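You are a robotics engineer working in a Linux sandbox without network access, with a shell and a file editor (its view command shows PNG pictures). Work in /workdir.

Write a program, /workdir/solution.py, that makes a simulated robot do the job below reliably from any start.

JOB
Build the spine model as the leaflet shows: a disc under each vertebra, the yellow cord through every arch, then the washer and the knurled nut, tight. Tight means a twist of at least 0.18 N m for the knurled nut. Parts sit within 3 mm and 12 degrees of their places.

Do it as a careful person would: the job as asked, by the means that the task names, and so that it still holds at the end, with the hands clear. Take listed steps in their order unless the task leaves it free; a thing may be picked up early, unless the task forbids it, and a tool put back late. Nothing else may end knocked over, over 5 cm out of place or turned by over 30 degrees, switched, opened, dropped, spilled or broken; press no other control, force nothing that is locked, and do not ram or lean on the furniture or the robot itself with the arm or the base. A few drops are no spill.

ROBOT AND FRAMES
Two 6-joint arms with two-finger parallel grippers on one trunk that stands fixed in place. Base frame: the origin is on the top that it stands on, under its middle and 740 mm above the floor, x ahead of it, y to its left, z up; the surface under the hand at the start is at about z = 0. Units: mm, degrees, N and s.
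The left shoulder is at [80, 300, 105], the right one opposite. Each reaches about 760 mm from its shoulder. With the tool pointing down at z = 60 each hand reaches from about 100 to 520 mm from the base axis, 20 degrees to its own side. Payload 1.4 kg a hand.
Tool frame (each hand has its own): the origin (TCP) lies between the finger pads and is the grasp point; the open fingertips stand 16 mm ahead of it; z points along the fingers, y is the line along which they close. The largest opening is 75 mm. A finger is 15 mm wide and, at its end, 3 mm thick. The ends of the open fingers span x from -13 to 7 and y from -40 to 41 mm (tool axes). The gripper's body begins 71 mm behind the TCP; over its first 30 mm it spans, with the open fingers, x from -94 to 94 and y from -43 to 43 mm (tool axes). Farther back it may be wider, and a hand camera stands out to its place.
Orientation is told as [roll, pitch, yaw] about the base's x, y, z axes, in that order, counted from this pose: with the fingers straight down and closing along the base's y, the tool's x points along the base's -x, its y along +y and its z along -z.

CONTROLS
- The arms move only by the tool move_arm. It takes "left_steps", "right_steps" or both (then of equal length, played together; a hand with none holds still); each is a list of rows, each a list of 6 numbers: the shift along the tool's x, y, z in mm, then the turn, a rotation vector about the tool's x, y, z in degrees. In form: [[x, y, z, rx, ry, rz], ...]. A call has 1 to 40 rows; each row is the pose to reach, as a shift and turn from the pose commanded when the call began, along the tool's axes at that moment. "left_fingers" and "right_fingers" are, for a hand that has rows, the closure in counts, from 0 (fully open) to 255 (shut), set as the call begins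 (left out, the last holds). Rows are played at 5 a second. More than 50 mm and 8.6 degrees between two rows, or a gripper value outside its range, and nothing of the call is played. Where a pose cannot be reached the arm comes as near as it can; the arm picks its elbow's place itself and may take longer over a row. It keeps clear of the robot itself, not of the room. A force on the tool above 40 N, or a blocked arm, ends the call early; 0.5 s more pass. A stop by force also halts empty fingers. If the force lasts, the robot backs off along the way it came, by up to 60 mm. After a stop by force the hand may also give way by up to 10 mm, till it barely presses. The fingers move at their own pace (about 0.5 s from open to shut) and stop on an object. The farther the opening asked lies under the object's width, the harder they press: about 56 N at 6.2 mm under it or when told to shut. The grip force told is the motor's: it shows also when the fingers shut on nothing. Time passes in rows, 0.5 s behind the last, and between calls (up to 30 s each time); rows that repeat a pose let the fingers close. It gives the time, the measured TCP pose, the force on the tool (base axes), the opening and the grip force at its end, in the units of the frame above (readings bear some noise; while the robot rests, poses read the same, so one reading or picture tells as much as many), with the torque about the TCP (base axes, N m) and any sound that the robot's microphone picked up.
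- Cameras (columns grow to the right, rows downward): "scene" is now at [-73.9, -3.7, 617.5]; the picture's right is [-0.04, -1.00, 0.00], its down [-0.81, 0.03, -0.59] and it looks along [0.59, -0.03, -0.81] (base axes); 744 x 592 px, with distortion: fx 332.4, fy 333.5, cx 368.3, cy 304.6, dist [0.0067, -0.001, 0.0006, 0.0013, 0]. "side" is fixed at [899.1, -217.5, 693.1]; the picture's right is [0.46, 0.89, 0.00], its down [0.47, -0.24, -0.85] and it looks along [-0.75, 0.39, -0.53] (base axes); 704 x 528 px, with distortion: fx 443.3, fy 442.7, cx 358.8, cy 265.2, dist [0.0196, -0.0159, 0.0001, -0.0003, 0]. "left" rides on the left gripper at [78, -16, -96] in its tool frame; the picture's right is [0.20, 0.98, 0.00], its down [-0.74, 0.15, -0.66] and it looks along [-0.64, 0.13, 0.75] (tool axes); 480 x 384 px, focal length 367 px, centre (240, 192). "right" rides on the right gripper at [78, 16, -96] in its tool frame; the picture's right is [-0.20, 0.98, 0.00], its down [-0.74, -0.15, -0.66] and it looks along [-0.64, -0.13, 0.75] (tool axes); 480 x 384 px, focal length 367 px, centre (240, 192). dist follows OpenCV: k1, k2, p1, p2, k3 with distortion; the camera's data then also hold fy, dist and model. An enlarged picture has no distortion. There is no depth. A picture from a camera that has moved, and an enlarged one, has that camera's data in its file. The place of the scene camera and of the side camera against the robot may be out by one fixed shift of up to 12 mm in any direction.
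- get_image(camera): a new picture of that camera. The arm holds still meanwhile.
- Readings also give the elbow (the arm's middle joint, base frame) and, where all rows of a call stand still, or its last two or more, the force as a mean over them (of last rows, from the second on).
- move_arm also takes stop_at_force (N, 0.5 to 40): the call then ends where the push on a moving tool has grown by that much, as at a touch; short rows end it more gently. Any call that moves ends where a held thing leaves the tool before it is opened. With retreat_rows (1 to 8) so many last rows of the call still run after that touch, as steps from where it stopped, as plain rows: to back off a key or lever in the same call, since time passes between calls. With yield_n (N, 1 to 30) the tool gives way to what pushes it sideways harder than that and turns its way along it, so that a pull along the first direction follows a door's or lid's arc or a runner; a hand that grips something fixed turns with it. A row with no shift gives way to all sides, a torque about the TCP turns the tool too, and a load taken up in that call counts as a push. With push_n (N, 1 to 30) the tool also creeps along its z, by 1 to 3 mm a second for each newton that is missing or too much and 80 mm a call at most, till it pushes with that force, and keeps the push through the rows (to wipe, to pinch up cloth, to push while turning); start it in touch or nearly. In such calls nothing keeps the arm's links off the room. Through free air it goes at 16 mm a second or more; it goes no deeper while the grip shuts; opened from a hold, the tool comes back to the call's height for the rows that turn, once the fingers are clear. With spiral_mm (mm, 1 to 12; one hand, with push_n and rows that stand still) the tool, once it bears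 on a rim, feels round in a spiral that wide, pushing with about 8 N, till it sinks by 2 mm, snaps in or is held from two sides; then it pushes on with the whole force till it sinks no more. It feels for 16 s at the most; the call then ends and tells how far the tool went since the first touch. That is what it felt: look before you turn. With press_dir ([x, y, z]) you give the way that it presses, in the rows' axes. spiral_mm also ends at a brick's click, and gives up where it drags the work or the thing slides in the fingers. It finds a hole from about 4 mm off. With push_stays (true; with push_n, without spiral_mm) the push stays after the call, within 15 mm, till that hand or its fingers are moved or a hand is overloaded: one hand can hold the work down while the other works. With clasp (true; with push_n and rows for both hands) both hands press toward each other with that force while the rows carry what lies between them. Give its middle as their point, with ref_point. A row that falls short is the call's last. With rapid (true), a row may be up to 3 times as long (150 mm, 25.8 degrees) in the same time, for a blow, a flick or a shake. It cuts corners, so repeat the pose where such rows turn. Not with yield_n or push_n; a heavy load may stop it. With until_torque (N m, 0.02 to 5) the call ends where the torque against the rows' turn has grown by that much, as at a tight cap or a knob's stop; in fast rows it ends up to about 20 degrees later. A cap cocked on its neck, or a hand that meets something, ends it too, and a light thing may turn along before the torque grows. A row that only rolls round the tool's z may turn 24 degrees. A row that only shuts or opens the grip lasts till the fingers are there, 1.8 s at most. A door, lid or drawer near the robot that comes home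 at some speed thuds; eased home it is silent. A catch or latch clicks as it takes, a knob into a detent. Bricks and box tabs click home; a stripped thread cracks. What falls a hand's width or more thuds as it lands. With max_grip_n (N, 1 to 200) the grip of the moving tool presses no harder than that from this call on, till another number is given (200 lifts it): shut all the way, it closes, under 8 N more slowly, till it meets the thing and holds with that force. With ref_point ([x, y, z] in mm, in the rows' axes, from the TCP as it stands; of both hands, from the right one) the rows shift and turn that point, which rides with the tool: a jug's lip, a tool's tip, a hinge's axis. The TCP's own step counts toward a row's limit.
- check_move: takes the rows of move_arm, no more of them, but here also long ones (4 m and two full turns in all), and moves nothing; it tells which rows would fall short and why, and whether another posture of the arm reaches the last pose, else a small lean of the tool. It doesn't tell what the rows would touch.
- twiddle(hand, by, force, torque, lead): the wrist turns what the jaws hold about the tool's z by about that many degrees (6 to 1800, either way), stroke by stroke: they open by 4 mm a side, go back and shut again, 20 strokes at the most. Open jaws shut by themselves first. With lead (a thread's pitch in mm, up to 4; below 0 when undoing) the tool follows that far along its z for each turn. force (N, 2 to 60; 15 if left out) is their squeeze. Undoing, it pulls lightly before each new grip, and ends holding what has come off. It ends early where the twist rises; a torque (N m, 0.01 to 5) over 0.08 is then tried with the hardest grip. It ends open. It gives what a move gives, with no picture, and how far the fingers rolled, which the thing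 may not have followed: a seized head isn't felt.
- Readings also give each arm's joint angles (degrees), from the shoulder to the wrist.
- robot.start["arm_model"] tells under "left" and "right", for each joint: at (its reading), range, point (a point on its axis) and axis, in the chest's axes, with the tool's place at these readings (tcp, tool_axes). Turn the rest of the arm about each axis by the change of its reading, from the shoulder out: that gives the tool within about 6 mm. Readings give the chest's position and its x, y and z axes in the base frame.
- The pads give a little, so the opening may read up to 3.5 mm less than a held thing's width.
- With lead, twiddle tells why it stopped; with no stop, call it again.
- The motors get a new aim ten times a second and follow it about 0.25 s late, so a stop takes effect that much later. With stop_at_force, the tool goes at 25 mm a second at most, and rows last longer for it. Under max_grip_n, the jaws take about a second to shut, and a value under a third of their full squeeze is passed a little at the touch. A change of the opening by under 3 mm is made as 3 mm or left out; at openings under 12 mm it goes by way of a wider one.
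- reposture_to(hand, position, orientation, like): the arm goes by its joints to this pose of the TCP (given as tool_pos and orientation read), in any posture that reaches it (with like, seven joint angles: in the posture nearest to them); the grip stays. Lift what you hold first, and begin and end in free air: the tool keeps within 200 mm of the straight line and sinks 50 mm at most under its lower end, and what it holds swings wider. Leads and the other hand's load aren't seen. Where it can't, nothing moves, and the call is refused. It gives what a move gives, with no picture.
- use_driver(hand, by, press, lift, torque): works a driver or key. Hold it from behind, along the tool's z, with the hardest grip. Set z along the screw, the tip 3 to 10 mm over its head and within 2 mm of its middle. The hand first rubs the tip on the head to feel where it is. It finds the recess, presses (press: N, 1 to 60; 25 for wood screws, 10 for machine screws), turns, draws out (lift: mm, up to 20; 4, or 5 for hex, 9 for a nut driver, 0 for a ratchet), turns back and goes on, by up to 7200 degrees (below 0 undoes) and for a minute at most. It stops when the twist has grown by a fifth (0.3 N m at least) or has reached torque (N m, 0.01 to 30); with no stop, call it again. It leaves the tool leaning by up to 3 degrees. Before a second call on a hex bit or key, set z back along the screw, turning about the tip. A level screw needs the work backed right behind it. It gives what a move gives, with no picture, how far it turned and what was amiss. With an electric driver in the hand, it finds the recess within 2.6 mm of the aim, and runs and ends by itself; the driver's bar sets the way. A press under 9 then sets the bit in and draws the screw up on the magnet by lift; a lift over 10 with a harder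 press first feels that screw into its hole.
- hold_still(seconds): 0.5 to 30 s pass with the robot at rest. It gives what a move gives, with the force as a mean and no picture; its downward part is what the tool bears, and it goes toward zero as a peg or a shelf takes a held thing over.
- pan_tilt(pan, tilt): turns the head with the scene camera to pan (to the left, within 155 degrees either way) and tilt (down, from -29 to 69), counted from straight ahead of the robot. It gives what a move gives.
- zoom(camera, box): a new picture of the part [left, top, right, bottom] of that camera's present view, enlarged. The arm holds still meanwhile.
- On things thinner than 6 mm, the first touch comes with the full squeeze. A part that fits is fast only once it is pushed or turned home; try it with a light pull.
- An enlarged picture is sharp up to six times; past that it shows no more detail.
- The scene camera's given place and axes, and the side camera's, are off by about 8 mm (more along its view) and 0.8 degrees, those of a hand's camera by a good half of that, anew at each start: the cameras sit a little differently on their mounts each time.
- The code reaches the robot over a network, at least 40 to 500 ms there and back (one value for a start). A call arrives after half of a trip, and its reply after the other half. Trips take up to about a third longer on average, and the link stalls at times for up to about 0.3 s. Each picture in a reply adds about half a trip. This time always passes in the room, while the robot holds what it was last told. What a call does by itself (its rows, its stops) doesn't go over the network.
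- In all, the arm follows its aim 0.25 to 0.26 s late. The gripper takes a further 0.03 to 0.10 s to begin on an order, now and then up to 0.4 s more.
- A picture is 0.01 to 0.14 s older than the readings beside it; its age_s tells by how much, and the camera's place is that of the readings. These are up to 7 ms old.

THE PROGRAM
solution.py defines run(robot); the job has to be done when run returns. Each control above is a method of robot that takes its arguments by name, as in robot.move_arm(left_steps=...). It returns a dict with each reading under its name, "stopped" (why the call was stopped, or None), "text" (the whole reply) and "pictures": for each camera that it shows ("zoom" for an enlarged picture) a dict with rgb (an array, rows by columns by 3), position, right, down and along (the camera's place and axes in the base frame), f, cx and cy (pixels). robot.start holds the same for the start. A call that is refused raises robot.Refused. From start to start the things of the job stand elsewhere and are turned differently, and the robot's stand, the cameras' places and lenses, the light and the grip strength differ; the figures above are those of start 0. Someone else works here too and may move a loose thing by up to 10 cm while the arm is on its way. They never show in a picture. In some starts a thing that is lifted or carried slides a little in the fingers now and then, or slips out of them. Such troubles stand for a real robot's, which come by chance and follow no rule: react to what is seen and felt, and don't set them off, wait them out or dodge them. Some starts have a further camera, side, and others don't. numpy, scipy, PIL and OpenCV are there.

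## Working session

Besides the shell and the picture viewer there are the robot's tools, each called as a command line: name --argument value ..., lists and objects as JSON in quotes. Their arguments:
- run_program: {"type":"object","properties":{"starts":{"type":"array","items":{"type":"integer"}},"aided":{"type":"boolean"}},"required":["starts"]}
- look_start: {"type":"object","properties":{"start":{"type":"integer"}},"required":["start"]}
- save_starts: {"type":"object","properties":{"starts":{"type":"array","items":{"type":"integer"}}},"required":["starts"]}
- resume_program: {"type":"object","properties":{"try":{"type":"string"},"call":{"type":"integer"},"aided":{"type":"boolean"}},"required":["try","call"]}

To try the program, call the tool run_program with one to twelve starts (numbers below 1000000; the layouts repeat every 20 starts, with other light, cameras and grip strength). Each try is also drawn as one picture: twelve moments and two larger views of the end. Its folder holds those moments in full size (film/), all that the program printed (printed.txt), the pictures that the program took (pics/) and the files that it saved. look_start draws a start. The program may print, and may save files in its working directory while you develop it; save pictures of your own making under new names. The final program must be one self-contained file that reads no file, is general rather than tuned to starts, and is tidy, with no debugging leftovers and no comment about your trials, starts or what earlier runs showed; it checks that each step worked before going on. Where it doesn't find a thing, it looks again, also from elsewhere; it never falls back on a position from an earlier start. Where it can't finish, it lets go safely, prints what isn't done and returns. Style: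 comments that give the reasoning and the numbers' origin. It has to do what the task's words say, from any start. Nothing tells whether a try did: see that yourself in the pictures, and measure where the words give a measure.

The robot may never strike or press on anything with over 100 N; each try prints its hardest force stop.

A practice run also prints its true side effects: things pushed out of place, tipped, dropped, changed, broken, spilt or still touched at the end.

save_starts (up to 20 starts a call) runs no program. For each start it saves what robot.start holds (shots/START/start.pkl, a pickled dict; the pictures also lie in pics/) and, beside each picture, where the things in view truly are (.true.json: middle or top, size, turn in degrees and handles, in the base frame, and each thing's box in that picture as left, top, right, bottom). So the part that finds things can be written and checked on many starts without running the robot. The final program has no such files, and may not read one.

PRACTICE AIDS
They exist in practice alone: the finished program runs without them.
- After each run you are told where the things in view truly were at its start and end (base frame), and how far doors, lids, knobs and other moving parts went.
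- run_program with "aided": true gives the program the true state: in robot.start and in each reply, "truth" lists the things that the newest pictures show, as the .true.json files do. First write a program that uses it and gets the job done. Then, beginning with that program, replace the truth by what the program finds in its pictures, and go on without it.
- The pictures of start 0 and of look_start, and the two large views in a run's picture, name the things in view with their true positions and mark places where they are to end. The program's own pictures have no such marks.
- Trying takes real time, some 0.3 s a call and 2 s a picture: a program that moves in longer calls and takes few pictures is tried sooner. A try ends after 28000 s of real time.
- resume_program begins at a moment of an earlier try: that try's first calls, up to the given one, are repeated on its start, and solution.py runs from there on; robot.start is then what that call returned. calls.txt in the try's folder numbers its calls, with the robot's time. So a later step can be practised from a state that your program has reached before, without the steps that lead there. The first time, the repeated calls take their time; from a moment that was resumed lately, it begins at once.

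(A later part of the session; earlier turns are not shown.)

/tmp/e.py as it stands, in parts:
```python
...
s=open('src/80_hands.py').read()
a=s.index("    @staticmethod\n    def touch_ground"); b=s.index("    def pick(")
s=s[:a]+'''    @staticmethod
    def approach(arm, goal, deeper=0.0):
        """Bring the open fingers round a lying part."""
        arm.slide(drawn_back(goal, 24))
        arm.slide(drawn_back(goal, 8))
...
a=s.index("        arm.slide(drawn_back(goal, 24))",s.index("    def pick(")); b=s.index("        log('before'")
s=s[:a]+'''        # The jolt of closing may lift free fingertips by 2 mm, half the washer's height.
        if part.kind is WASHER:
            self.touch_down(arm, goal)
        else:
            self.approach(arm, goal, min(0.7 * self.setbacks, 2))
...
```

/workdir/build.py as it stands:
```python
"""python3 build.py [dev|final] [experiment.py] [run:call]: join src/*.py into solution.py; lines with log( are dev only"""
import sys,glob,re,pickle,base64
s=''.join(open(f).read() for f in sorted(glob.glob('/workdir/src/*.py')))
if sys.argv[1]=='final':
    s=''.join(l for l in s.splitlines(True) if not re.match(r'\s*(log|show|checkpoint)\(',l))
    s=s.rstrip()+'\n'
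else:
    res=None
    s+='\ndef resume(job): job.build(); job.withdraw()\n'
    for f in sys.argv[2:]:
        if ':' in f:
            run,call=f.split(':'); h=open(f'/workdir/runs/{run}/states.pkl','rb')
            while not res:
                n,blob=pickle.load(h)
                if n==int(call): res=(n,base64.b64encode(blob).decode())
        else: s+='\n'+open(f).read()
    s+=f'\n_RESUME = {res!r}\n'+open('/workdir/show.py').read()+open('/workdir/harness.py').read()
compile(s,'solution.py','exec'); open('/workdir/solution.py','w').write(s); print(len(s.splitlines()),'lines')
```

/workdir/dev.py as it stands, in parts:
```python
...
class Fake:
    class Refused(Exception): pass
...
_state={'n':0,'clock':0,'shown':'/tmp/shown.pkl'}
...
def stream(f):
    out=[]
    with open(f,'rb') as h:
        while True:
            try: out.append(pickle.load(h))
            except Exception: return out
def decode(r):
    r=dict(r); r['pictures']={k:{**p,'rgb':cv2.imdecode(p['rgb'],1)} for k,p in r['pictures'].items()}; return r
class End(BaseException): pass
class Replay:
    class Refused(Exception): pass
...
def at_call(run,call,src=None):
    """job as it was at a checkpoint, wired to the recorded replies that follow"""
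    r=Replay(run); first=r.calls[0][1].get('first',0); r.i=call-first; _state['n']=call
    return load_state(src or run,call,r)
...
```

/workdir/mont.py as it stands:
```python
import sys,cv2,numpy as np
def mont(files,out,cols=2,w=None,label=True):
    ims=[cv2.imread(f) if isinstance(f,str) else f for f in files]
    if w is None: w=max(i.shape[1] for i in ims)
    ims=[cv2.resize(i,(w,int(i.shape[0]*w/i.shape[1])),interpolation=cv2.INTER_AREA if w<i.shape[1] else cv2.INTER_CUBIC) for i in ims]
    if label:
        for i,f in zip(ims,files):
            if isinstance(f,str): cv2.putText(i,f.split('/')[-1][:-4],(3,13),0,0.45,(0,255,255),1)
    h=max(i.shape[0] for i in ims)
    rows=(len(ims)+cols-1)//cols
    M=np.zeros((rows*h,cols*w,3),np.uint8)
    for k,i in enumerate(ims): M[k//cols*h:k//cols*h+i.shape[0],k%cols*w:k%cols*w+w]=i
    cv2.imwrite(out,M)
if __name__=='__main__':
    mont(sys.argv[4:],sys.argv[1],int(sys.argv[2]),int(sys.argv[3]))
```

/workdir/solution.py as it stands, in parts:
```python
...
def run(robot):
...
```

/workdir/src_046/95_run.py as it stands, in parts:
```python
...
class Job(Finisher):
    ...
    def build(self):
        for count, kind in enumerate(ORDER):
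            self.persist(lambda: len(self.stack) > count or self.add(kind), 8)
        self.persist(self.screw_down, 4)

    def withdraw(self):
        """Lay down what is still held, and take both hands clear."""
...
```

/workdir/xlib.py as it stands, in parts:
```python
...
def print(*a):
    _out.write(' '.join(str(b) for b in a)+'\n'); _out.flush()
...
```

```bash
cd /workdir && cat dev.py | head -120; ls tries 2>/dev/null | tail -30
```

```text
"""offline helpers: import the modules in src as one namespace"""
import glob,pickle,json,numpy as np
np.set_printoptions(precision=2,suppress=True,linewidth=200)
for _f in sorted(glob.glob('/workdir/src/*.py')): exec(compile(open(_f).read(),_f,'exec'),globals())
class Fake:
    class Refused(Exception): pass
    def __init__(s,n): s.start=pickle.load(open(f'/workdir/shots/{n}/start.pkl','rb'))
def truth(n):
    T={}
    for f in sorted(glob.glob(f'/workdir/shots/{n}/pics/*.true.json')):
        for t in json.load(open(f))['things']:
            if 'centre' in t: T[(t['name'],tuple(t['centre']))]=t
    return list(T.values())
import pickle as _pickle, os
from mont import mont
_state={'n':0,'clock':0,'shown':'/tmp/shown.pkl'}
exec(open('/workdir/show.py').read())
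quiet={'trim','found','cal'}
def log(*a): a[0] in quiet or print('[%d]'%_state['n'],*['%.2f'%b if isinstance(b,(float,np.floating)) else b for b in a])
def stream(f):
    out=[]
    with open(f,'rb') as h:
        while True:
            try: out.append(pickle.load(h))
            except Exception: return out
def decode(r):
    r=dict(r); r['pictures']={k:{**p,'rgb':cv2.imdecode(p['rgb'],1)} for k,p in r['pictures'].items()}; return r
class End(BaseException): pass
class Replay:
    class Refused(Exception): pass
    def __init__(s,run):
        s.calls=stream(f'/workdir/runs/{run}/replay.pkl'); s.start=decode(s.calls[0][2]); s.i=0; _state['n']=0
    def __getattr__(s,name):
        def f(**kw):
            s.i+=1
            if s.i>=len(s.calls) or s.calls[s.i][0]!=name: raise End(s.i,name)
            if 'refused' in s.calls[s.i][2]: raise s.Refused(s.calls[s.i][2]['refused'])
            _state['n']+=1; return decode(s.calls[s.i][2])
        return f
def fresh():
    if os.path.exists('/tmp/shown.pkl'): os.remove('/tmp/shown.pkl')
def sheet(f='/tmp/shown.pkl',sel=lambda n,t:True,cols=6,w=300,most=30):
    L=[cv2.imdecode(i,1) for n,t,i in stream(f) if sel(n,t)]; print(len(L),'shown'); mont(L[:most],'/tmp/a.png',cols,w)
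def true_parts(n):
    out=[]
    for t in truth(n%20):
        k=next((k for k in ORDER if k.name in t['name']),None)
        if k is None: continue
        c=np.array(t['centre'],float)
        if k in VERTEBRAE: c-=26.5*level(t['yaw']+90)
        out.append((k,c,wrap(t['yaw']+90),t['tilt']))
    return out
def miss(n,part):
    m=(part.place+part.top)/2
    k,c,yaw,tilt=min((t for t in true_parts(n) if t[0] is part.kind),key=lambda t:np.linalg.norm(t[1]-m))
    return m-c,(wrap(part.yaw-yaw) if k in VERTEBRAE else 0),tilt

def load_state(run,call,robot=None):
    blob=dict(stream(f'/workdir/runs/{run}/states.pkl'))[call]
    return _thaw(blob,robot)
def checkpoint(job): pass
def at_call(run,call,src=None):
    """job as it was at a checkpoint, wired to the recorded replies that follow"""
    r=Replay(run); first=r.calls[0][1].get('first',0); r.i=call-first; _state['n']=call
    return load_state(src or run,call,r)
def pics(run,calls,cols=3,w=480):
    C=stream(f'/workdir/runs/{run}/replay.pkl'); first=C[0][1].get('first',0); ims=[]
    for n in calls:
        if not 0<n-first<len(C) or 'refused' in C[n-first][2]: continue
        for p in decode(C[n-first][2])['pictures'].values():
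            im=np.ascontiguousarray(p['rgb'][:,:,::-1] if p['down'][2]<0 else p['rgb'][::-1,::-1,::-1]); cv2.putText(im,str(n),(3,15),0,.55,(255,0,255),2); ims.append(im)
    print(len(ims),'pictures'); mont(ims,'/tmp/a.png',cols,w)
```

```bash
cd /workdir && sed -n 1590,1632p solution.py; for r in 045_start131 045_start135 045_start122; do (timeout 500 python3 -c "
import dev, solution
try:
    solution.run(dev.Replay('$r'))
except dev.End as e:
    print('$r End',e)
" > /tmp/rep_$r.txt 2>&1 &) ; done; sleep 240; tail -n 5 /tmp/rep_*.txt
```

```text
        self.go(arm, arm.ik(drawn_back(part.pose @ grip, STAND_OFF))[0])
        self.look_at(arm, part, 12)
        goal = part.pose @ grip
        # The jolt of closing may lift free fingertips by 2 mm, half the washer's height.
        if part.kind is WASHER:
            self.touch_down(arm, goal)
        else:
            self.approach(arm, goal, min(0.7 * self.setbacks, 2))
        arm.fingers(255, 7, max_grip_n=SQUEEZE)
        # The pads and a disc's rubber give by up to 4 mm.
        if not -6 < arm.width - width < 3:
            arm.open_to(width + leeway)
            arm.slide(drawn_back(goal, STAND_OFF))
            raise Trouble(f'the fingers did not close on the {part.kind.name}')
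        self.failed.pop()
        held = np.linalg.inv(arm.pose) @ part.pose
        held[1, 3] = 0                  # the jaws centre it
        self.loose.remove(part)
        arm.load, arm.grip = (part, held), grip
        lifted = drawn_back(arm.pose, STAND_OFF)
        if -25 < inside_mat(self.mat, part.place) + part.kind.radius < 10:
            # Drawn straight back, the part would catch on the mat's edge.
            arm.slide(moved(arm.pose, (MAT_TOP + 4) * UP))
        arm.slide(lifted)

    @staticmethod
    def holds(arm):
        """Whether the load is still between the fingers."""
        arm.fingers(255, 5)
        return arm.width > min(arm.load[0].kind.half_axes)

    def let_go(self, arm):
        """Open the fingers and draw them back; gives the part."""
        part, held = arm.load
        part.pose, arm.load = arm.pose @ held, None
        arm.open_to(gripped_width(part.kind, np.linalg.inv(held)) + LEEWAY - 3)
        arm.rise(drawn_back(arm.pose, STAND_OFF))
        return part

    def put_down(self, arm, pose):
        goal = pose @ np.linalg.inv(arm.load[1])
        self.go(arm, arm.ik(drawn_back(goal, STAND_OFF))[0])
        arm.slide(moved(goal, 32 * UP))
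==> /tmp/rep_045_start122.txt <==
045_start122 End (224, 'zoom')

==> /tmp/rep_045_start131.txt <==
Setback: the fingers did not close on the purple vertebra.
045_start131 End (102, 'zoom')

==> /tmp/rep_045_start135.txt <==
045_start135 End (249, 'move_arm')
```

```bash
cd /workdir && cat > /tmp/t.py <<'E'
import sys; sys.path.insert(0,'/workdir')
from dev import *
import dev
run='045_start131'
S=dict(stream(f'/workdir/runs/{run}/states.pkl')); print(sorted(S))
C=stream(f'/workdir/runs/{run}/replay.pkl'); print(len(C))
E
python3 /tmp/t.py; cat x_full.py; cat harness.py | head -80
```

```text
[63, 73, 82, 90, 102, 111, 119, 130, 142, 151, 163, 172, 181, 192, 201, 210, 236, 245, 253, 263, 272, 280, 292, 301, 311, 338, 347, 355, 366, 378, 387, 403, 412, 420, 432, 441, 448, 462]
596
MINUTES = 170

# ---- dev harness
import pickle as _pickle, time as _time, traceback as _tb
np.set_printoptions(precision=2, suppress=True, linewidth=220)
_out = open('out.txt', 'w')
_state = {'n': _RESUME[0] if _RESUME else 0, 'clock': 0}
def log(*a):
    _out.write('[%d %.0fs] ' % (_state['n'], _state['clock']) + ' '.join('%.2f' % b if isinstance(b, (float, np.floating)) else str(b) for b in a) + '\n'); _out.flush()
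_T0 = _time.time()
class _Stop(BaseException): pass
class _Proxy:
    def __init__(s, robot):
        s.robot = robot; s.start = robot.start; s.Refused = robot.Refused
        s.file = open('replay.pkl', 'wb'); s.keep('start', {'first': _state['n']}, robot.start)
    def keep(s, name, kw, r):
        r = dict(r); r['wall'] = _time.time() - _T0
        r['pictures'] = {k: {**p, 'rgb': cv2.imencode('.jpg', p['rgb'], [cv2.IMWRITE_JPEG_QUALITY, 97, cv2.IMWRITE_JPEG_SAMPLING_FACTOR, cv2.IMWRITE_JPEG_SAMPLING_FACTOR_444])[1]} for k, p in (r.get('pictures') or {}).items()}
        _pickle.dump((name, kw, r), s.file); s.file.flush()
    def __getattr__(s, name):
        def f(**kw):
            if _time.time() - _T0 > 60 * globals().get('MINUTES', 40): raise _Stop('real time is up')
            try: r = getattr(s.robot, name)(**kw)
            except s.robot.Refused as e:
                s.keep(name, kw, {'refused': str(e)}); raise
            _state['n'] += 1; _state['clock'] = r.get('clock', _state['clock']); s.keep(name, kw, r); return r
        return f
def checkpoint(job):
    with open('states.pkl', 'ab') as f: _pickle.dump((_state['n'], _freeze(job)), f)
    log('checkpoint')
_run = run
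def run(robot):
    t = _time.process_time()
    try:
        if _RESUME:
            import base64
            resume(_thaw(base64.b64decode(_RESUME[1]), _Proxy(robot)))
        else: _run(_Proxy(robot))
    except Exception: log(_tb.format_exc()); print('CRASH')
    except _Stop as e: log('STOP', e); print('STOP', e)
    log('cpu', _time.process_time() - t, 'wall', _time.time() - _T0)
```

```bash
cd /workdir && cat > /tmp/t.py <<'E'
import sys; sys.path.insert(0,'/workdir')
from dev import *
import dev
run='045_start131'
# lenient replay: skips to the next recorded call of the same name
def lenient(s,name):
    def f(**kw):
        i=s.i+1
        while i<len(s.calls) and s.calls[i][0]!=name: i+=1
        if i>=len(s.calls): raise End(i,name)
        if i>s.i+1: print('skip',s.i,i,name)
        s.i=i
        if 'refused' in s.calls[i][2]: raise s.Refused(s.calls[i][2]['refused'])
        dev._state['n']=i; return decode(s.calls[i][2])
    return f
Replay.__getattr__=lenient
job=at_call(run,448)
print(len(job.stack),[a.load and a.load[0].kind.name for a in job.arms])
try:
    job.build(); print('built',job.twist,job.wanted); job.withdraw(); print('ok')
except End as e: print('End',e)
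E
timeout 400 python3 /tmp/t.py 2>&1 | tail -60
```

```text
12 [None, None]
[458] steady right [247.02 -75.95  37.91] [ 0.31  0.68 -0.67] [-1.2  -3.21  1.97] 1.45 [0.8, -0.4, 13.3]
[462] swing left [7.47] [-120.53]
[467] nut -120.53 0.75 [-1.52 -1.18  0.48] [270.06 -21.13 237.48]
[469] nut -56.53 0.63 [ 1.93 -1.99  1.75] [273.51 -21.94 238.75]
[471] nut 7.47 0.77 [-0.62 -0.14 -0.27] [270.96 -20.09 236.73]
[474] stroke 2160.00 127.79 27.40 0.00
[478] stroke 2032.21 127.94 25.80 0.00
[482] stroke 1904.28 127.58 25.50 0.00
[486] stroke 1776.70 127.53 25.80 0.00
[490] stroke 1649.16 128.11 25.80 0.00
[494] stroke 1521.06 127.89 25.50 0.00
[498] stroke 1393.17 127.82 25.50 0.00
[502] stroke 1265.35 127.80 25.50 0.00
[506] stroke 1137.55 127.80 25.50 0.00
[510] stroke 1009.75 127.98 26.00 0.00
[514] stroke 881.76 127.92 26.90 0.00
[518] stroke 753.85 127.82 26.90 0.00
[522] stroke 626.02 127.84 27.40 0.00
[526] stroke 498.18 127.81 25.50 0.00
[530] stroke 370.37 127.91 25.80 0.00
[534] stroke 242.46 127.51 25.50 0.00
[538] stroke 114.96 128.16 26.30 0.00
[582] tighten 0.04 [ 0.    0.07 -0.2   0.17  0.19  0.26  0.26  0.32  0.3 ] 26.00 49.40
[582] stroke -13.20 73.96 26.00 0.31
[585] nut -120.53 0.63 [-1.78 -1.66  0.96] [269.73 -22.71 232.45]
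[587] nut -56.53 0.59 [ 3.22 -2.41  2.49] [274.73 -23.46 233.97]
[589] nut 7.47 0.60 [2.15 2.62 0.6 ] [273.66 -18.43 232.08]
built 0.30625 0.29
ok
```

```bash
cd /workdir && python3 build.py final && cp solution.py final_047.py && rm -rf src_047 && cp -r src src_047 && grep -n "log(\|checkpoint\|open(\|pickle" solution.py; md5sum solution.py
```

```text
2204 lines
708:        creep = cv2.phaseCorrelate(np.log(laid_over((0, 0))[..., 1]), np.log(now[..., 1]), window)[0]
748:        smooth = cv2.GaussianBlur(np.log(self.rgb.astype(np.float32) + 12), (0, 0), 1.0)
1044:    light = np.median(np.log(plan.colours(apply(mat, grid))[..., 0] + 12.0), axis=0)
c3b0c0c71ca5e90b22988d8cbc7692e3  solution.py
```

run_program --starts '[161,162,163,165,170,171,172,174,176,177,179,180]'

```text
start 161: the program ran to its end; ended at 1143 s after 578 calls; force stops 0; side effects: none; picture: runs/047_start161/film.png
truly, at the start (base frame, mm): spine stand middle [349.0, -18.0, 129.0], turned -85.0 degrees; spinal disc middle [281.0, 96.0, 14.0], turned -85.0 degrees; purple vertebra middle [477.0, -218.0, 22.0], turned -75.0 degrees; spinal disc middle [376.0, 210.0, 14.0], turned -85.0 degrees; blue vertebra middle [412.0, 108.0, 22.0], turned -95.0 degrees; spinal disc middle [452.0, 207.0, 14.0], turned -85.0 degrees; green vertebra middle [273.0, -156.0, 22.0], turned 176.0 degrees; spinal disc middle [289.0, -289.0, 14.0], turned 172.0 degrees; orange vertebra middle [248.0, 187.0, 22.0], turned 20.0 degrees; spinal disc middle [368.0, -249.0, 14.0], turned -85.0 degrees; red vertebra middle [420.0, -137.0, 22.0], turned -91.0 degrees; thick washer middle [475.0, 69.0, 12.0], turned -85.0 degrees; knurled nut middle [502.0, -103.0, 18.0], turned -77.0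 degrees; muscle stimulator middle [375.0, -382.0, 59.0], turned 5.0 degrees; blue shorts middle [517.0, 439.0, 33.0], its own corners (two of the hem, then the upper outer ends) [[568.0, 435.0, 1.0], [551.0, 553.0, 1.0], [442.0, 556.0, 5.0], [430.0, 405.0, 3.0]], the middle of its top edge [491.0, 515.0, 1.0], 19% lying open; green lead middle [513.0, -458.0, 13.0]
truly, at the end (base frame, mm): spine stand middle [349.0, -19.0, 129.0], turned -84.0 degrees; spinal disc middle [336.0, -20.0, 107.0], turned -71.0 degrees; purple vertebra middle [362.0, -17.0, 91.0], turned -84.0 degrees; spinal disc middle [336.0, -20.0, 138.0], turned -93.0 degrees; blue vertebra middle [363.0, -20.0, 122.0], turned -89.0 degrees; spinal disc middle [336.0, -19.0, 169.0], turned -106.0 degrees; green vertebra middle [363.0, -18.0, 153.0], turned -87.0 degrees; spinal disc middle [336.0, -20.0, 200.0], turned -106.0 degrees; orange vertebra middle [363.0, -18.0, 184.0], turned -85.0 degrees; spinal disc middle [337.0, -20.0, 76.0], turned -74.0 degrees; red vertebra middle [363.0, -18.0, 215.0], turned -87.0 degrees; thick washer middle [337.0, -19.0, 229.0], turned -136.0 degrees; knurled nut middle [337.0, -20.0, 238.0], turned -138.0 degrees; green plug middle [285.0, -479.0, 17.0], turned 96.0 degrees; yellow plug middle [288.0, -510.0, 17.0], turned 96.0 degrees; black plug middle [291.0, -541.0, 17.0], turned 99.0 degrees
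Done: all parts are on the rod, and the nut took a twist of 0.31 N m.

start 162: the program ran to its end; ended at 1215 s after 590 calls; force stops 0; side effects: none; picture: runs/047_start162/film.png
truly, at the start (base frame, mm): spine stand middle [315.0, 14.0, 129.0], turned -88.0 degrees; spinal disc middle [253.0, 131.0, 14.0], turned -88.0 degrees; purple vertebra middle [433.0, -192.0, 22.0], turned -78.0 degrees; spinal disc middle [353.0, 241.0, 14.0], turned -88.0 degrees; blue vertebra middle [384.0, 137.0, 22.0], turned -98.0 degrees; spinal disc middle [469.0, 290.0, 13.0], turned 131.0 degrees; green vertebra middle [270.0, -128.0, 22.0], turned -83.0 degrees; spinal disc middle [233.0, -225.0, 14.0], turned -88.0 degrees; orange vertebra middle [267.0, 243.0, 22.0], turned 178.0 degrees; spinal disc middle [293.0, -222.0, 14.0], turned 1.0 degrees; red vertebra middle [380.0, -108.0, 22.0], turned -94.0 degrees; thick washer middle [467.0, 180.0, 12.0], turned -17.0 degrees; knurled nut middle [482.0, -32.0, 18.0], turned -76.0 degrees; muscle stimulator middle [324.0, -351.0, 59.0], turned 2.0 degrees; green lead middle [457.0, -433.0, 13.0]; electrotherapy board middle [457.0, -436.0, 5.0], turned 2.0 degrees
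truly, at the end (base frame, mm): spine stand middle [315.0, 14.0, 129.0], turned -88.0 degrees; spinal disc middle [303.0, 13.0, 107.0], turned -60.0 degrees; purple vertebra middle [329.0, 12.0, 91.0], turned -91.0 degrees; spinal disc middle [303.0, 13.0, 138.0], turned -107.0 degrees; blue vertebra middle [330.0, 17.0, 122.0], turned -83.0 degrees; spinal disc middle [303.0, 13.0, 200.0], turned 34.0 degrees; green vertebra middle [330.0, 15.0, 153.0], turned -88.0 degrees; spinal disc middle [303.0, 14.0, 76.0], turned -30.0 degrees; orange vertebra middle [330.0, 14.0, 184.0], turned -88.0 degrees; spinal disc middle [303.0, 13.0, 169.0], turned 66.0 degrees; red vertebra middle [330.0, 13.0, 215.0], turned -90.0 degrees; thick washer middle [302.0, 14.0, 229.0], turned -103.0 degrees; knurled nut middle [303.0, 13.0, 238.0], turned -136.0 degrees; yellow plug middle [230.0, -475.0, 17.0], turned 93.0 degrees; black plug middle [231.0, -505.0, 17.0], turned 96.0 degrees; green plug middle [229.0, -444.0, 17.0], turned 93.0 degrees
Done: all parts are on the rod, and the nut took a twist of 0.29 N m.

start 163: the program ran to its end; ended at 1235 s after 570 calls; force stops 0; side effects: none; picture: runs/047_start163/film.png
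truly, at the start (base frame, mm): spine stand middle [294.0, 6.0, 129.0], turned -82.0 degrees; spinal disc middle [267.0, 107.0, 14.0], turned 101.0 degrees; purple vertebra middle [431.0, -187.0, 22.0], turned -72.0 degrees; spinal disc middle [311.0, 236.0, 14.0], turned -82.0 degrees; blue vertebra middle [351.0, 136.0, 22.0], turned -92.0 degrees; spinal disc middle [434.0, 169.0, 14.0], turned 12.0 degrees; green vertebra middle [263.0, -139.0, 22.0], turned -77.0 degrees; spinal disc middle [235.0, -239.0, 14.0], turned -82.0 degrees; orange vertebra middle [215.0, 206.0, 22.0], turned -90.0 degrees; spinal disc middle [324.0, -224.0, 14.0], turned -82.0 degrees; red vertebra middle [370.0, -109.0, 22.0], turned -88.0 degrees; thick washer middle [415.0, 99.0, 12.0], turned -82.0 degrees; knurled nut middle [435.0, -40.0, 18.0], turned -82.0 degrees; muscle stimulator middle [330.0, -374.0, 59.0], turned 6.0 degrees; blue shorts middle [455.0, 449.0, 33.0], its own corners (two of the hem, then the upper outer ends) [[507.0, 446.0, 1.0], [487.0, 564.0, 1.0], [378.0, 565.0, 5.0], [369.0, 414.0, 3.0]], the middle of its top edge [429.0, 525.0, 1.0], 19% lying open; green lead middle [468.0, -447.0, 13.0]
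truly, at the end (base frame, mm): spine stand middle [294.0, 7.0, 129.0], turned -83.0 degrees; spinal disc middle [282.0, 5.0, 169.0], turned 168.0 degrees; purple vertebra middle [308.0, 8.0, 91.0], turned -84.0 degrees; spinal disc middle [283.0, 5.0, 107.0], turned -68.0 degrees; blue vertebra middle [308.0, 9.0, 122.0], turned -84.0 degrees; spinal disc middle [282.0, 5.0, 200.0], turned -14.0 degrees; green vertebra middle [309.0, 8.0, 153.0], turned -84.0 degrees; spinal disc middle [283.0, 6.0, 76.0], turned -20.0 degrees; orange vertebra middle [308.0, 8.0, 184.0], turned -84.0 degrees; spinal disc middle [283.0, 5.0, 138.0], turned -56.0 degrees; red vertebra middle [309.0, 7.0, 215.0], turned -85.0 degrees; thick washer middle [282.0, 5.0, 229.0], turned -126.0 degrees; knurled nut middle [282.0, 6.0, 238.0], turned -149.0 degrees; green plug middle [241.0, -473.0, 17.0], turned 97.0 degrees; yellow plug middle [245.0, -504.0, 17.0], turned 97.0 degrees; black plug middle [248.0, -534.0, 17.0], turned 100.0 degrees
Done: all parts are on the rod, and the nut took a twist of 0.34 N m.

start 165: the program ran to its end; ended at 1311 s after 592 calls; force stops 0; side effects: none; picture: runs/047_start165/film.png
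truly, at the start (base frame, mm): spine stand middle [279.0, 3.0, 129.0], turned -90.0 degrees; spinal disc middle [222.0, 123.0, 14.0], turned -90.0 degrees; purple vertebra middle [398.0, -231.0, 22.0], turned 80.0 degrees; spinal disc middle [327.0, 228.0, 14.0], turned -90.0 degrees; blue vertebra middle [353.0, 124.0, 22.0], turned -100.0 degrees; spinal disc middle [396.0, 254.0, 14.0], turned -44.0 degrees; green vertebra middle [229.0, -136.0, 22.0], turned -85.0 degrees; spinal disc middle [210.0, -238.0, 14.0], turned -106.0 degrees; orange vertebra middle [228.0, 212.0, 22.0], turned -98.0 degrees; spinal disc middle [277.0, -229.0, 14.0], turned -90.0 degrees; red vertebra middle [339.0, -121.0, 22.0], turned -96.0 degrees; thick washer middle [412.0, 78.0, 12.0], turned -90.0 degrees; knurled nut middle [439.0, -109.0, 18.0], turned -96.0 degrees; muscle stimulator middle [289.0, -390.0, 59.0], turned 1.0 degrees; blue shorts middle [491.0, 418.0, 33.0], its own corners (two of the hem, then the upper outer ends) [[542.0, 410.0, 1.0], [534.0, 530.0, 1.0], [425.0, 541.0, 5.0], [402.0, 391.0, 3.0]], the middle of its top edge [472.0, 496.0, 1.0], 19% lying open; suction unit middle [549.0, -386.0, 59.0], turned 1.0 degrees
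truly, at the end (base frame, mm): spine stand middle [279.0, 4.0, 129.0], turned -91.0 degrees; spinal disc middle [267.0, 5.0, 107.0], turned -50.0 degrees; purple vertebra middle [293.0, 6.0, 91.0], turned -85.0 degrees; spinal disc middle [267.0, 3.0, 169.0], turned -108.0 degrees; blue vertebra middle [293.0, 4.0, 122.0], turned -90.0 degrees; spinal disc middle [266.0, 4.0, 200.0], turned -62.0 degrees; green vertebra middle [293.0, 5.0, 153.0], turned -87.0 degrees; spinal disc middle [267.0, 4.0, 76.0], turned -29.0 degrees; orange vertebra middle [293.0, 4.0, 184.0], turned -89.0 degrees; spinal disc middle [267.0, 3.0, 138.0], turned -28.0 degrees; red vertebra middle [293.0, 3.0, 215.0], turned -91.0 degrees; thick washer middle [266.0, 3.0, 229.0], turned -150.0 degrees; knurled nut middle [267.0, 4.0, 238.0], turned -141.0 degrees; green plug middle [192.0, -480.0, 17.0], turned 91.0 degrees; yellow plug middle [192.0, -511.0, 17.0], turned 91.0 degrees; black plug middle [193.0, -542.0, 17.0], turned 95.0 degrees
Done: all parts are on the rod, and the nut took a twist of 0.32 N m.

start 170: the program ran to its end; ended at 1057 s after 590 calls; force stops 0; side effects: none; picture: runs/047_start170/film.png
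truly, at the start (base frame, mm): spine stand middle [330.0, -18.0, 129.0], turned -93.0 degrees; spinal disc middle [291.0, 115.0, 14.0], turned -76.0 degrees; purple vertebra middle [427.0, -234.0, 22.0], turned -83.0 degrees; spinal disc middle [393.0, 222.0, 14.0], turned -131.0 degrees; blue vertebra middle [412.0, 98.0, 22.0], turned -103.0 degrees; spinal disc middle [488.0, 207.0, 14.0], turned -158.0 degrees; green vertebra middle [272.0, -154.0, 22.0], turned -88.0 degrees; spinal disc middle [252.0, -250.0, 14.0], turned -161.0 degrees; orange vertebra middle [259.0, 249.0, 24.0], turned 173.0 degrees; spinal disc middle [328.0, -286.0, 14.0], turned -70.0 degrees; red vertebra middle [383.0, -146.0, 22.0], turned -99.0 degrees; thick washer middle [554.0, 217.0, 2.0], turned 56.0 degrees; knurled nut middle [487.0, -77.0, 18.0], turned -70.0 degrees; muscle stimulator middle [302.0, -382.0, 59.0], turned -3.0 degrees; suction unit middle [562.0, -397.0, 59.0], turned -3.0 degrees; green lead middle [427.0, -477.0, 13.0]
truly, at the end (base frame, mm): spine stand middle [331.0, -18.0, 129.0], turned -94.0 degrees; spinal disc middle [318.0, -16.0, 107.0], turned -84.0 degrees; purple vertebra middle [345.0, -21.0, 91.0], turned -100.0 degrees; spinal disc middle [318.0, -17.0, 138.0], turned 172.0 degrees; blue vertebra middle [345.0, -19.0, 122.0], turned -95.0 degrees; spinal disc middle [318.0, -17.0, 169.0], turned 174.0 degrees; green vertebra middle [345.0, -19.0, 153.0], turned -95.0 degrees; spinal disc middle [320.0, -16.0, 76.0], turned -97.0 degrees; orange vertebra middle [345.0, -19.0, 184.0], turned -95.0 degrees; spinal disc middle [320.0, -16.0, 200.0], turned 23.0 degrees; red vertebra middle [346.0, -18.0, 215.0], turned -94.0 degrees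; thick washer middle [319.0, -16.0, 229.0], turned 28.0 degrees; knurled nut middle [319.0, -17.0, 238.0], turned -152.0 degrees; muscle stimulator middle [302.0, -382.0, 59.0], turned -3.0 degrees; green plug middle [199.0, -464.0, 17.0], turned 87.0 degrees; yellow plug middle [197.0, -495.0, 17.0], turned 87.0 degrees
Done: all parts are on the rod, and the nut took a twist of 0.37 N m.

start 171: the program ran to its end; ended at 1159 s after 617 calls; force stops 0; side effects: none; picture: runs/047_start171/film.png
truly, at the start (base frame, mm): spine stand middle [284.0, -9.0, 129.0], turned -86.0 degrees; spinal disc middle [219.0, 107.0, 14.0], turned -86.0 degrees; purple vertebra middle [406.0, -211.0, 22.0], turned -76.0 degrees; spinal disc middle [317.0, 219.0, 14.0], turned -86.0 degrees; blue vertebra middle [350.0, 116.0, 22.0], turned -96.0 degrees; spinal disc middle [414.0, 278.0, 11.0], turned 154.0 degrees; green vertebra middle [216.0, -154.0, 22.0], turned 88.0 degrees; spinal disc middle [207.0, -249.0, 14.0], turned -86.0 degrees; orange vertebra middle [198.0, 201.0, 22.0], turned -31.0 degrees; spinal disc middle [313.0, -213.0, 14.0], turned -175.0 degrees; red vertebra middle [351.0, -129.0, 22.0], turned -92.0 degrees; thick washer middle [411.0, 75.0, 12.0], turned -86.0 degrees; knurled nut middle [447.0, -84.0, 18.0], turned 109.0 degrees; muscle stimulator middle [300.0, -373.0, 59.0], turned 4.0 degrees; suction unit middle [560.0, -356.0, 59.0], turned 4.0 degrees; blue shorts middle [463.0, 444.0, 33.0], its own corners (two of the hem, then the upper outer ends) [[515.0, 439.0, 1.0], [500.0, 557.0, 1.0], [391.0, 563.0, 5.0], [376.0, 412.0, 3.0]], the middle of its top edge [440.0, 521.0, 1.0], 19% lying open
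truly, at the end (base frame, mm): spine stand middle [283.0, -9.0, 129.0], turned -87.0 degrees; spinal disc middle [271.0, -10.0, 76.0], turned -109.0 degrees; purple vertebra middle [298.0, -10.0, 91.0], turned -91.0 degrees; spinal disc middle [272.0, -9.0, 107.0], turned -108.0 degrees; blue vertebra middle [298.0, -9.0, 122.0], turned -90.0 degrees; spinal disc middle [272.0, -9.0, 169.0], turned 65.0 degrees; green vertebra middle [298.0, -7.0, 153.0], turned -85.0 degrees; spinal disc middle [272.0, -9.0, 200.0], turned 10.0 degrees; orange vertebra middle [299.0, -8.0, 184.0], turned -88.0 degrees; spinal disc middle [272.0, -10.0, 138.0], turned -135.0 degrees; red vertebra middle [298.0, -8.0, 215.0], turned -87.0 degrees; thick washer middle [271.0, -9.0, 229.0], turned -43.0 degrees; knurled nut middle [271.0, -9.0, 238.0], turned 52.0 degrees; green plug middle [208.0, -468.0, 17.0], turned 94.0 degrees; yellow plug middle [210.0, -499.0, 17.0], turned 94.0 degrees; black plug middle [212.0, -529.0, 17.0], turned 98.0 degrees
Setback: the left arm stopped: stopped in row 9 (left hand): the held thing left the tool; the commanded pose is now the measured one.
Done: all parts are on the rod, and the nut took a twist of 0.34 N m.

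start 172: the program ran to its end; ended at 1093 s after 609 calls; force stops 0; side effects: none; picture: runs/047_start172/film.png
truly, at the start (base frame, mm): spine stand middle [338.0, 45.0, 129.0], turned -84.0 degrees; spinal disc middle [254.0, 154.0, 14.0], turned 58.0 degrees; purple vertebra middle [468.0, -153.0, 22.0], turned -74.0 degrees; spinal disc middle [362.0, 273.0, 14.0], turned -84.0 degrees; blue vertebra middle [399.0, 172.0, 22.0], turned -94.0 degrees; spinal disc middle [484.0, 339.0, 9.0], turned -48.0 degrees; green vertebra middle [302.0, -100.0, 22.0], turned -79.0 degrees; spinal disc middle [271.0, -199.0, 14.0], turned -84.0 degrees; orange vertebra middle [265.0, 246.0, 22.0], turned -92.0 degrees; spinal disc middle [360.0, -186.0, 14.0], turned -84.0 degrees; red vertebra middle [410.0, -73.0, 22.0], turned -90.0 degrees; thick washer middle [462.0, 133.0, 12.0], turned -84.0 degrees; knurled nut middle [483.0, 84.0, 18.0], turned 162.0 degrees; muscle stimulator middle [369.0, -319.0, 59.0], turned 6.0 degrees; green lead middle [507.0, -393.0, 13.0]; electrotherapy board middle [508.0, -395.0, 5.0], turned 6.0 degrees
truly, at the end (base frame, mm): spine stand middle [331.0, 39.0, 129.0], turned -92.0 degrees; spinal disc middle [320.0, 40.0, 76.0], turned 70.0 degrees; purple vertebra middle [345.0, 39.0, 91.0], turned -92.0 degrees; spinal disc middle [319.0, 39.0, 138.0], turned -110.0 degrees; blue vertebra middle [345.0, 40.0, 122.0], turned -91.0 degrees; spinal disc middle [319.0, 40.0, 200.0], turned -155.0 degrees; green vertebra middle [345.0, 39.0, 153.0], turned -92.0 degrees; spinal disc middle [319.0, 39.0, 107.0], turned -30.0 degrees; orange vertebra middle [346.0, 38.0, 184.0], turned -94.0 degrees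; spinal disc middle [319.0, 40.0, 169.0], turned -56.0 degrees; red vertebra middle [346.0, 40.0, 215.0], turned -91.0 degrees; thick washer middle [319.0, 40.0, 229.0], turned -133.0 degrees; knurled nut middle [319.0, 39.0, 238.0], turned 67.0 degrees; black plug middle [286.0, -479.0, 17.0], turned 100.0 degrees; yellow plug middle [283.0, -448.0, 17.0], turned 96.0 degrees; red plug middle [290.0, -510.0, 17.0], turned 97.0 degrees
Setback: the purple vertebra is not where it was.
Done: all parts are on the rod, and the nut took a twist of 0.30 N m.

start 174: the program ran to its end; ended at 1071 s after 587 calls; force stops 0; side effects: none; picture: runs/047_start174/film.png
truly, at the start (base frame, mm): spine stand middle [316.0, 11.0, 129.0], turned -90.0 degrees; spinal disc middle [265.0, 157.0, 14.0], turned 108.0 degrees; purple vertebra middle [425.0, -199.0, 22.0], turned -80.0 degrees; spinal disc middle [354.0, 272.0, 14.0], turned -48.0 degrees; blue vertebra middle [390.0, 132.0, 22.0], turned -100.0 degrees; spinal disc middle [448.0, 249.0, 14.0], turned -122.0 degrees; green vertebra middle [265.0, -128.0, 22.0], turned -85.0 degrees; spinal disc middle [219.0, -236.0, 14.0], turned 170.0 degrees; orange vertebra middle [246.0, 298.0, 17.0], turned -54.0 degrees; spinal disc middle [313.0, -221.0, 14.0], turned -90.0 degrees; red vertebra middle [375.0, -114.0, 22.0], turned -96.0 degrees; thick washer middle [496.0, 283.0, 2.0], turned 77.0 degrees; knurled nut middle [474.0, 12.0, 18.0], turned -23.0 degrees; muscle stimulator middle [308.0, -354.0, 59.0], turned 0.0 degrees; green lead middle [438.0, -442.0, 13.0]; electrotherapy board middle [438.0, -444.0, 5.0], turned 0.0 degrees
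truly, at the end (base frame, mm): spine stand middle [316.0, 12.0, 129.0], turned -90.0 degrees; spinal disc middle [303.0, 12.0, 76.0], turned 115.0 degrees; purple vertebra middle [331.0, 10.0, 91.0], turned -93.0 degrees; spinal disc middle [304.0, 11.0, 138.0], turned -99.0 degrees; blue vertebra middle [331.0, 12.0, 122.0], turned -91.0 degrees; spinal disc middle [304.0, 11.0, 200.0], turned -154.0 degrees; green vertebra middle [331.0, 11.0, 153.0], turned -90.0 degrees; spinal disc middle [303.0, 11.0, 169.0], turned -140.0 degrees; orange vertebra middle [331.0, 11.0, 184.0], turned -90.0 degrees; spinal disc middle [304.0, 12.0, 107.0], turned -64.0 degrees; red vertebra middle [330.0, 11.0, 215.0], turned -91.0 degrees; thick washer middle [303.0, 12.0, 229.0], turned -40.0 degrees; knurled nut middle [304.0, 12.0, 238.0], turned -101.0 degrees; black plug middle [209.0, -503.0, 17.0], turned 94.0 degrees; yellow plug middle [209.0, -473.0, 17.0], turned 90.0 degrees; red plug middle [209.0, -535.0, 17.0], turned 90.0 degrees
Setback: the disc is not where it was.
Done: all parts are on the rod, and the nut took a twist of 0.31 N m.

start 176: the program ran to its end; ended at 1308 s after 601 calls; force stops 0; side effects: none; picture: runs/047_start176/film.png
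truly, at the start (base frame, mm): spine stand middle [353.0, -27.0, 129.0], turned -94.0 degrees; spinal disc middle [283.0, 90.0, 14.0], turned 156.0 degrees; purple vertebra middle [448.0, -244.0, 22.0], turned -84.0 degrees; spinal disc middle [416.0, 195.0, 14.0], turned -94.0 degrees; blue vertebra middle [435.0, 88.0, 22.0], turned -104.0 degrees; spinal disc middle [499.0, 198.0, 14.0], turned -160.0 degrees; green vertebra middle [293.0, -163.0, 22.0], turned -89.0 degrees; spinal disc middle [270.0, -283.0, 14.0], turned 177.0 degrees; orange vertebra middle [317.0, 185.0, 22.0], turned -102.0 degrees; spinal disc middle [335.0, -258.0, 14.0], turned -94.0 degrees; red vertebra middle [404.0, -155.0, 22.0], turned -100.0 degrees; thick washer middle [582.0, 203.0, 2.0], turned -99.0 degrees; knurled nut middle [477.0, -68.0, 18.0], turned 76.0 degrees; muscle stimulator middle [318.0, -375.0, 59.0], turned -4.0 degrees; suction unit middle [577.0, -395.0, 59.0], turned -4.0 degrees; electrotherapy board middle [441.0, -475.0, 5.0], turned -4.0 degrees
truly, at the end (base frame, mm): spine stand middle [353.0, -27.0, 129.0], turned -95.0 degrees; spinal disc middle [341.0, -26.0, 76.0], turned 158.0 degrees; purple vertebra middle [367.0, -27.0, 91.0], turned -95.0 degrees; spinal disc middle [341.0, -25.0, 107.0], turned -110.0 degrees; blue vertebra middle [367.0, -28.0, 122.0], turned -97.0 degrees; spinal disc middle [340.0, -25.0, 169.0], turned -171.0 degrees; green vertebra middle [367.0, -27.0, 153.0], turned -95.0 degrees; spinal disc middle [340.0, -26.0, 200.0], turned -87.0 degrees; orange vertebra middle [368.0, -28.0, 184.0], turned -96.0 degrees; spinal disc middle [341.0, -26.0, 138.0], turned -42.0 degrees; red vertebra middle [367.0, -29.0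, 215.0], turned -95.0 degrees; thick washer middle [341.0, -26.0, 229.0], turned -132.0 degrees; knurled nut middle [341.0, -26.0, 238.0], turned -1.0 degrees; yellow plug middle [210.0, -486.0, 17.0], turned 86.0 degrees; black plug middle [208.0, -517.0, 17.0], turned 89.0 degrees; red plug middle [206.0, -548.0, 17.0], turned 86.0 degrees
Done: all parts are on the rod, and the nut took a twist of 0.38 N m.

start 177: the program ran to its end; ended at 1247 s after 582 calls; force stops 0; side effects: none; picture: runs/047_start177/film.png
truly, at the start (base frame, mm): spine stand middle [310.0, 46.0, 129.0], turned -83.0 degrees; spinal disc middle [246.0, 191.0, 14.0], turned 142.0 degrees; purple vertebra middle [443.0, -150.0, 22.0], turned -73.0 degrees; spinal disc middle [331.0, 276.0, 14.0], turned -83.0 degrees; blue vertebra middle [369.0, 175.0, 22.0], turned -93.0 degrees; spinal disc middle [429.0, 310.0, 14.0], turned 53.0 degrees; green vertebra middle [251.0, -108.0, 22.0], turned 87.0 degrees; spinal disc middle [246.0, -198.0, 14.0], turned -83.0 degrees; orange vertebra middle [205.0, 300.0, 24.0], turned -129.0 degrees; spinal disc middle [335.0, -184.0, 14.0], turned -83.0 degrees; red vertebra middle [383.0, -70.0, 22.0], turned -89.0 degrees; thick washer middle [433.0, 137.0, 12.0], turned -83.0 degrees; knurled nut middle [481.0, -62.0, 18.0], turned -119.0 degrees; muscle stimulator middle [346.0, -317.0, 59.0], turned 7.0 degrees; electrotherapy board middle [485.0, -391.0, 5.0], turned 7.0 degrees; yellow lead middle [488.0, -420.0, 13.0]
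truly, at the end (base frame, mm): spine stand middle [307.0, 43.0, 129.0], turned -87.0 degrees; spinal disc middle [295.0, 42.0, 76.0], turned 86.0 degrees; purple vertebra middle [321.0, 43.0, 91.0], turned -87.0 degrees; spinal disc middle [294.0, 43.0, 107.0], turned -141.0 degrees; blue vertebra middle [321.0, 43.0, 122.0], turned -89.0 degrees; spinal disc middle [294.0, 43.0, 200.0], turned 9.0 degrees; green vertebra middle [321.0, 43.0, 153.0], turned -90.0 degrees; spinal disc middle [294.0, 42.0, 169.0], turned -24.0 degrees; orange vertebra middle [321.0, 43.0, 184.0], turned -89.0 degrees; spinal disc middle [294.0, 43.0, 138.0], turned -59.0 degrees; red vertebra middle [321.0, 43.0, 215.0], turned -89.0 degrees; thick washer middle [294.0, 42.0, 229.0], turned -135.0 degrees; knurled nut middle [295.0, 43.0, 238.0], turned -166.0 degrees; black plug middle [265.0, -477.0, 17.0], turned 101.0 degrees; red plug middle [269.0, -508.0, 17.0], turned 97.0 degrees; yellow plug middle [262.0, -447.0, 17.0], turned 97.0 degrees
Done: all parts are on the rod, and the nut took a twist of 0.30 N m.

start 179: the program ran to its end; ended at 1085 s after 602 calls; force stops 0; side effects: none; picture: runs/047_start179/film.png
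truly, at the start (base frame, mm): spine stand middle [317.0, -35.0, 129.0], turned -86.0 degrees; spinal disc middle [278.0, 83.0, 14.0], turned -84.0 degrees; purple vertebra middle [442.0, -237.0, 22.0], turned -76.0 degrees; spinal disc middle [348.0, 193.0, 14.0], turned -86.0 degrees; blue vertebra middle [382.0, 90.0, 22.0], turned -96.0 degrees; spinal disc middle [446.0, 212.0, 14.0], turned 3.0 degrees; green vertebra middle [277.0, -179.0, 22.0], turned -81.0 degrees; spinal disc middle [262.0, -280.0, 14.0], turned 150.0 degrees; orange vertebra middle [240.0, 211.0, 22.0], turned 102.0 degrees; spinal disc middle [332.0, -267.0, 14.0], turned -86.0 degrees; red vertebra middle [386.0, -155.0, 22.0], turned -92.0 degrees; thick washer middle [467.0, 124.0, 12.0], turned 2.0 degrees; knurled nut middle [479.0, -97.0, 18.0], turned -26.0 degrees; muscle stimulator middle [351.0, -411.0, 59.0], turned 3.0 degrees; blue shorts middle [522.0, 404.0, 33.0], its own corners (two of the hem, then the upper outer ends) [[573.0, 398.0, 1.0], [560.0, 517.0, 1.0], [451.0, 524.0, 5.0], [434.0, 373.0, 3.0]], the middle of its top edge [499.0, 481.0, 1.0], 19% lying open; suction unit middle [611.0, -397.0, 59.0], turned 3.0 degrees
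truly, at the end (base frame, mm): spine stand middle [316.0, -36.0, 129.0], turned -87.0 degrees; spinal disc middle [304.0, -37.0, 138.0], turned -71.0 degrees; purple vertebra middle [330.0, -35.0, 91.0], turned -87.0 degrees; spinal disc middle [303.0, -36.0, 169.0], turned -72.0 degrees; blue vertebra middle [329.0, -36.0, 122.0], turned -88.0 degrees; spinal disc middle [304.0, -37.0, 200.0], turned -14.0 degrees; green vertebra middle [330.0, -35.0, 153.0], turned -88.0 degrees; spinal disc middle [303.0, -36.0, 76.0], turned -149.0 degrees; orange vertebra middle [330.0, -34.0, 184.0], turned -85.0 degrees; spinal disc middle [303.0, -37.0, 107.0], turned -43.0 degrees; red vertebra middle [329.0, -36.0, 215.0], turned -88.0 degrees; thick washer middle [303.0, -37.0, 229.0], turned -56.0 degrees; knurled nut middle [304.0, -37.0, 238.0], turned -97.0 degrees; green plug middle [257.0, -505.0, 17.0], turned 94.0 degrees; yellow plug middle [259.0, -536.0, 17.0], turned 94.0 degrees; black plug middle [261.0, -567.0, 17.0], turned 97.0 degrees
Setback: the green vertebra is not where it was.
Done: all parts are on the rod, and the nut took a twist of 0.31 N m.

start 180: the program ran to its end; ended at 1325 s after 642 calls; force stops 0; side effects: none; picture: runs/047_start180/film.png
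truly, at the start (base frame, mm): spine stand middle [293.0, 81.0, 129.0], turned -85.0 degrees; spinal disc middle [226.0, 195.0, 14.0], turned -85.0 degrees; purple vertebra middle [418.0, -161.0, 22.0], turned 91.0 degrees; spinal disc middle [321.0, 309.0, 14.0], turned -85.0 degrees; blue vertebra middle [357.0, 207.0, 22.0], turned -95.0 degrees; spinal disc middle [529.0, 340.0, 4.0], turned -108.0 degrees; green vertebra middle [256.0, -63.0, 22.0], turned -80.0 degrees; spinal disc middle [223.0, -161.0, 14.0], turned -85.0 degrees; orange vertebra middle [225.0, 284.0, 22.0], turned -93.0 degrees; spinal disc middle [316.0, -186.0, 14.0], turned -105.0 degrees; red vertebra middle [364.0, -38.0, 22.0], turned -91.0 degrees; thick washer middle [445.0, 237.0, 12.0], turned 64.0 degrees; knurled nut middle [425.0, 100.0, 18.0], turned -105.0 degrees; muscle stimulator middle [318.0, -301.0, 59.0], turned 4.0 degrees; green lead middle [453.0, -380.0, 13.0]; electrotherapy board middle [453.0, -383.0, 5.0], turned 4.0 degrees
truly, at the end (base frame, mm): spine stand middle [291.0, 78.0, 129.0], turned -89.0 degrees; spinal disc middle [279.0, 79.0, 76.0], turned -124.0 degrees; purple vertebra middle [305.0, 78.0, 91.0], turned -92.0 degrees; spinal disc middle [278.0, 78.0, 138.0], turned -109.0 degrees; blue vertebra middle [305.0, 76.0, 122.0], turned -94.0 degrees; spinal disc middle [278.0, 78.0, 200.0], turned -119.0 degrees; green vertebra middle [305.0, 78.0, 153.0], turned -91.0 degrees; spinal disc middle [279.0, 78.0, 107.0], turned -47.0 degrees; orange vertebra middle [305.0, 78.0, 184.0], turned -91.0 degrees; spinal disc middle [278.0, 79.0, 169.0], turned -46.0 degrees; red vertebra middle [305.0, 77.0, 215.0], turned -91.0 degrees; thick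 washer middle [278.0, 78.0, 229.0], turned -3.0 degrees; knurled nut middle [279.0, 78.0, 238.0], turned 160.0 degrees; red plug middle [230.0, -488.0, 17.0], turned 94.0 degrees; black plug middle [228.0, -457.0, 17.0], turned 98.0 degrees; blue plug middle [232.0, -518.0, 17.0], turned 96.0 degrees
Done: all parts are on the rod, and the nut took a twist of 0.31 N m.
```

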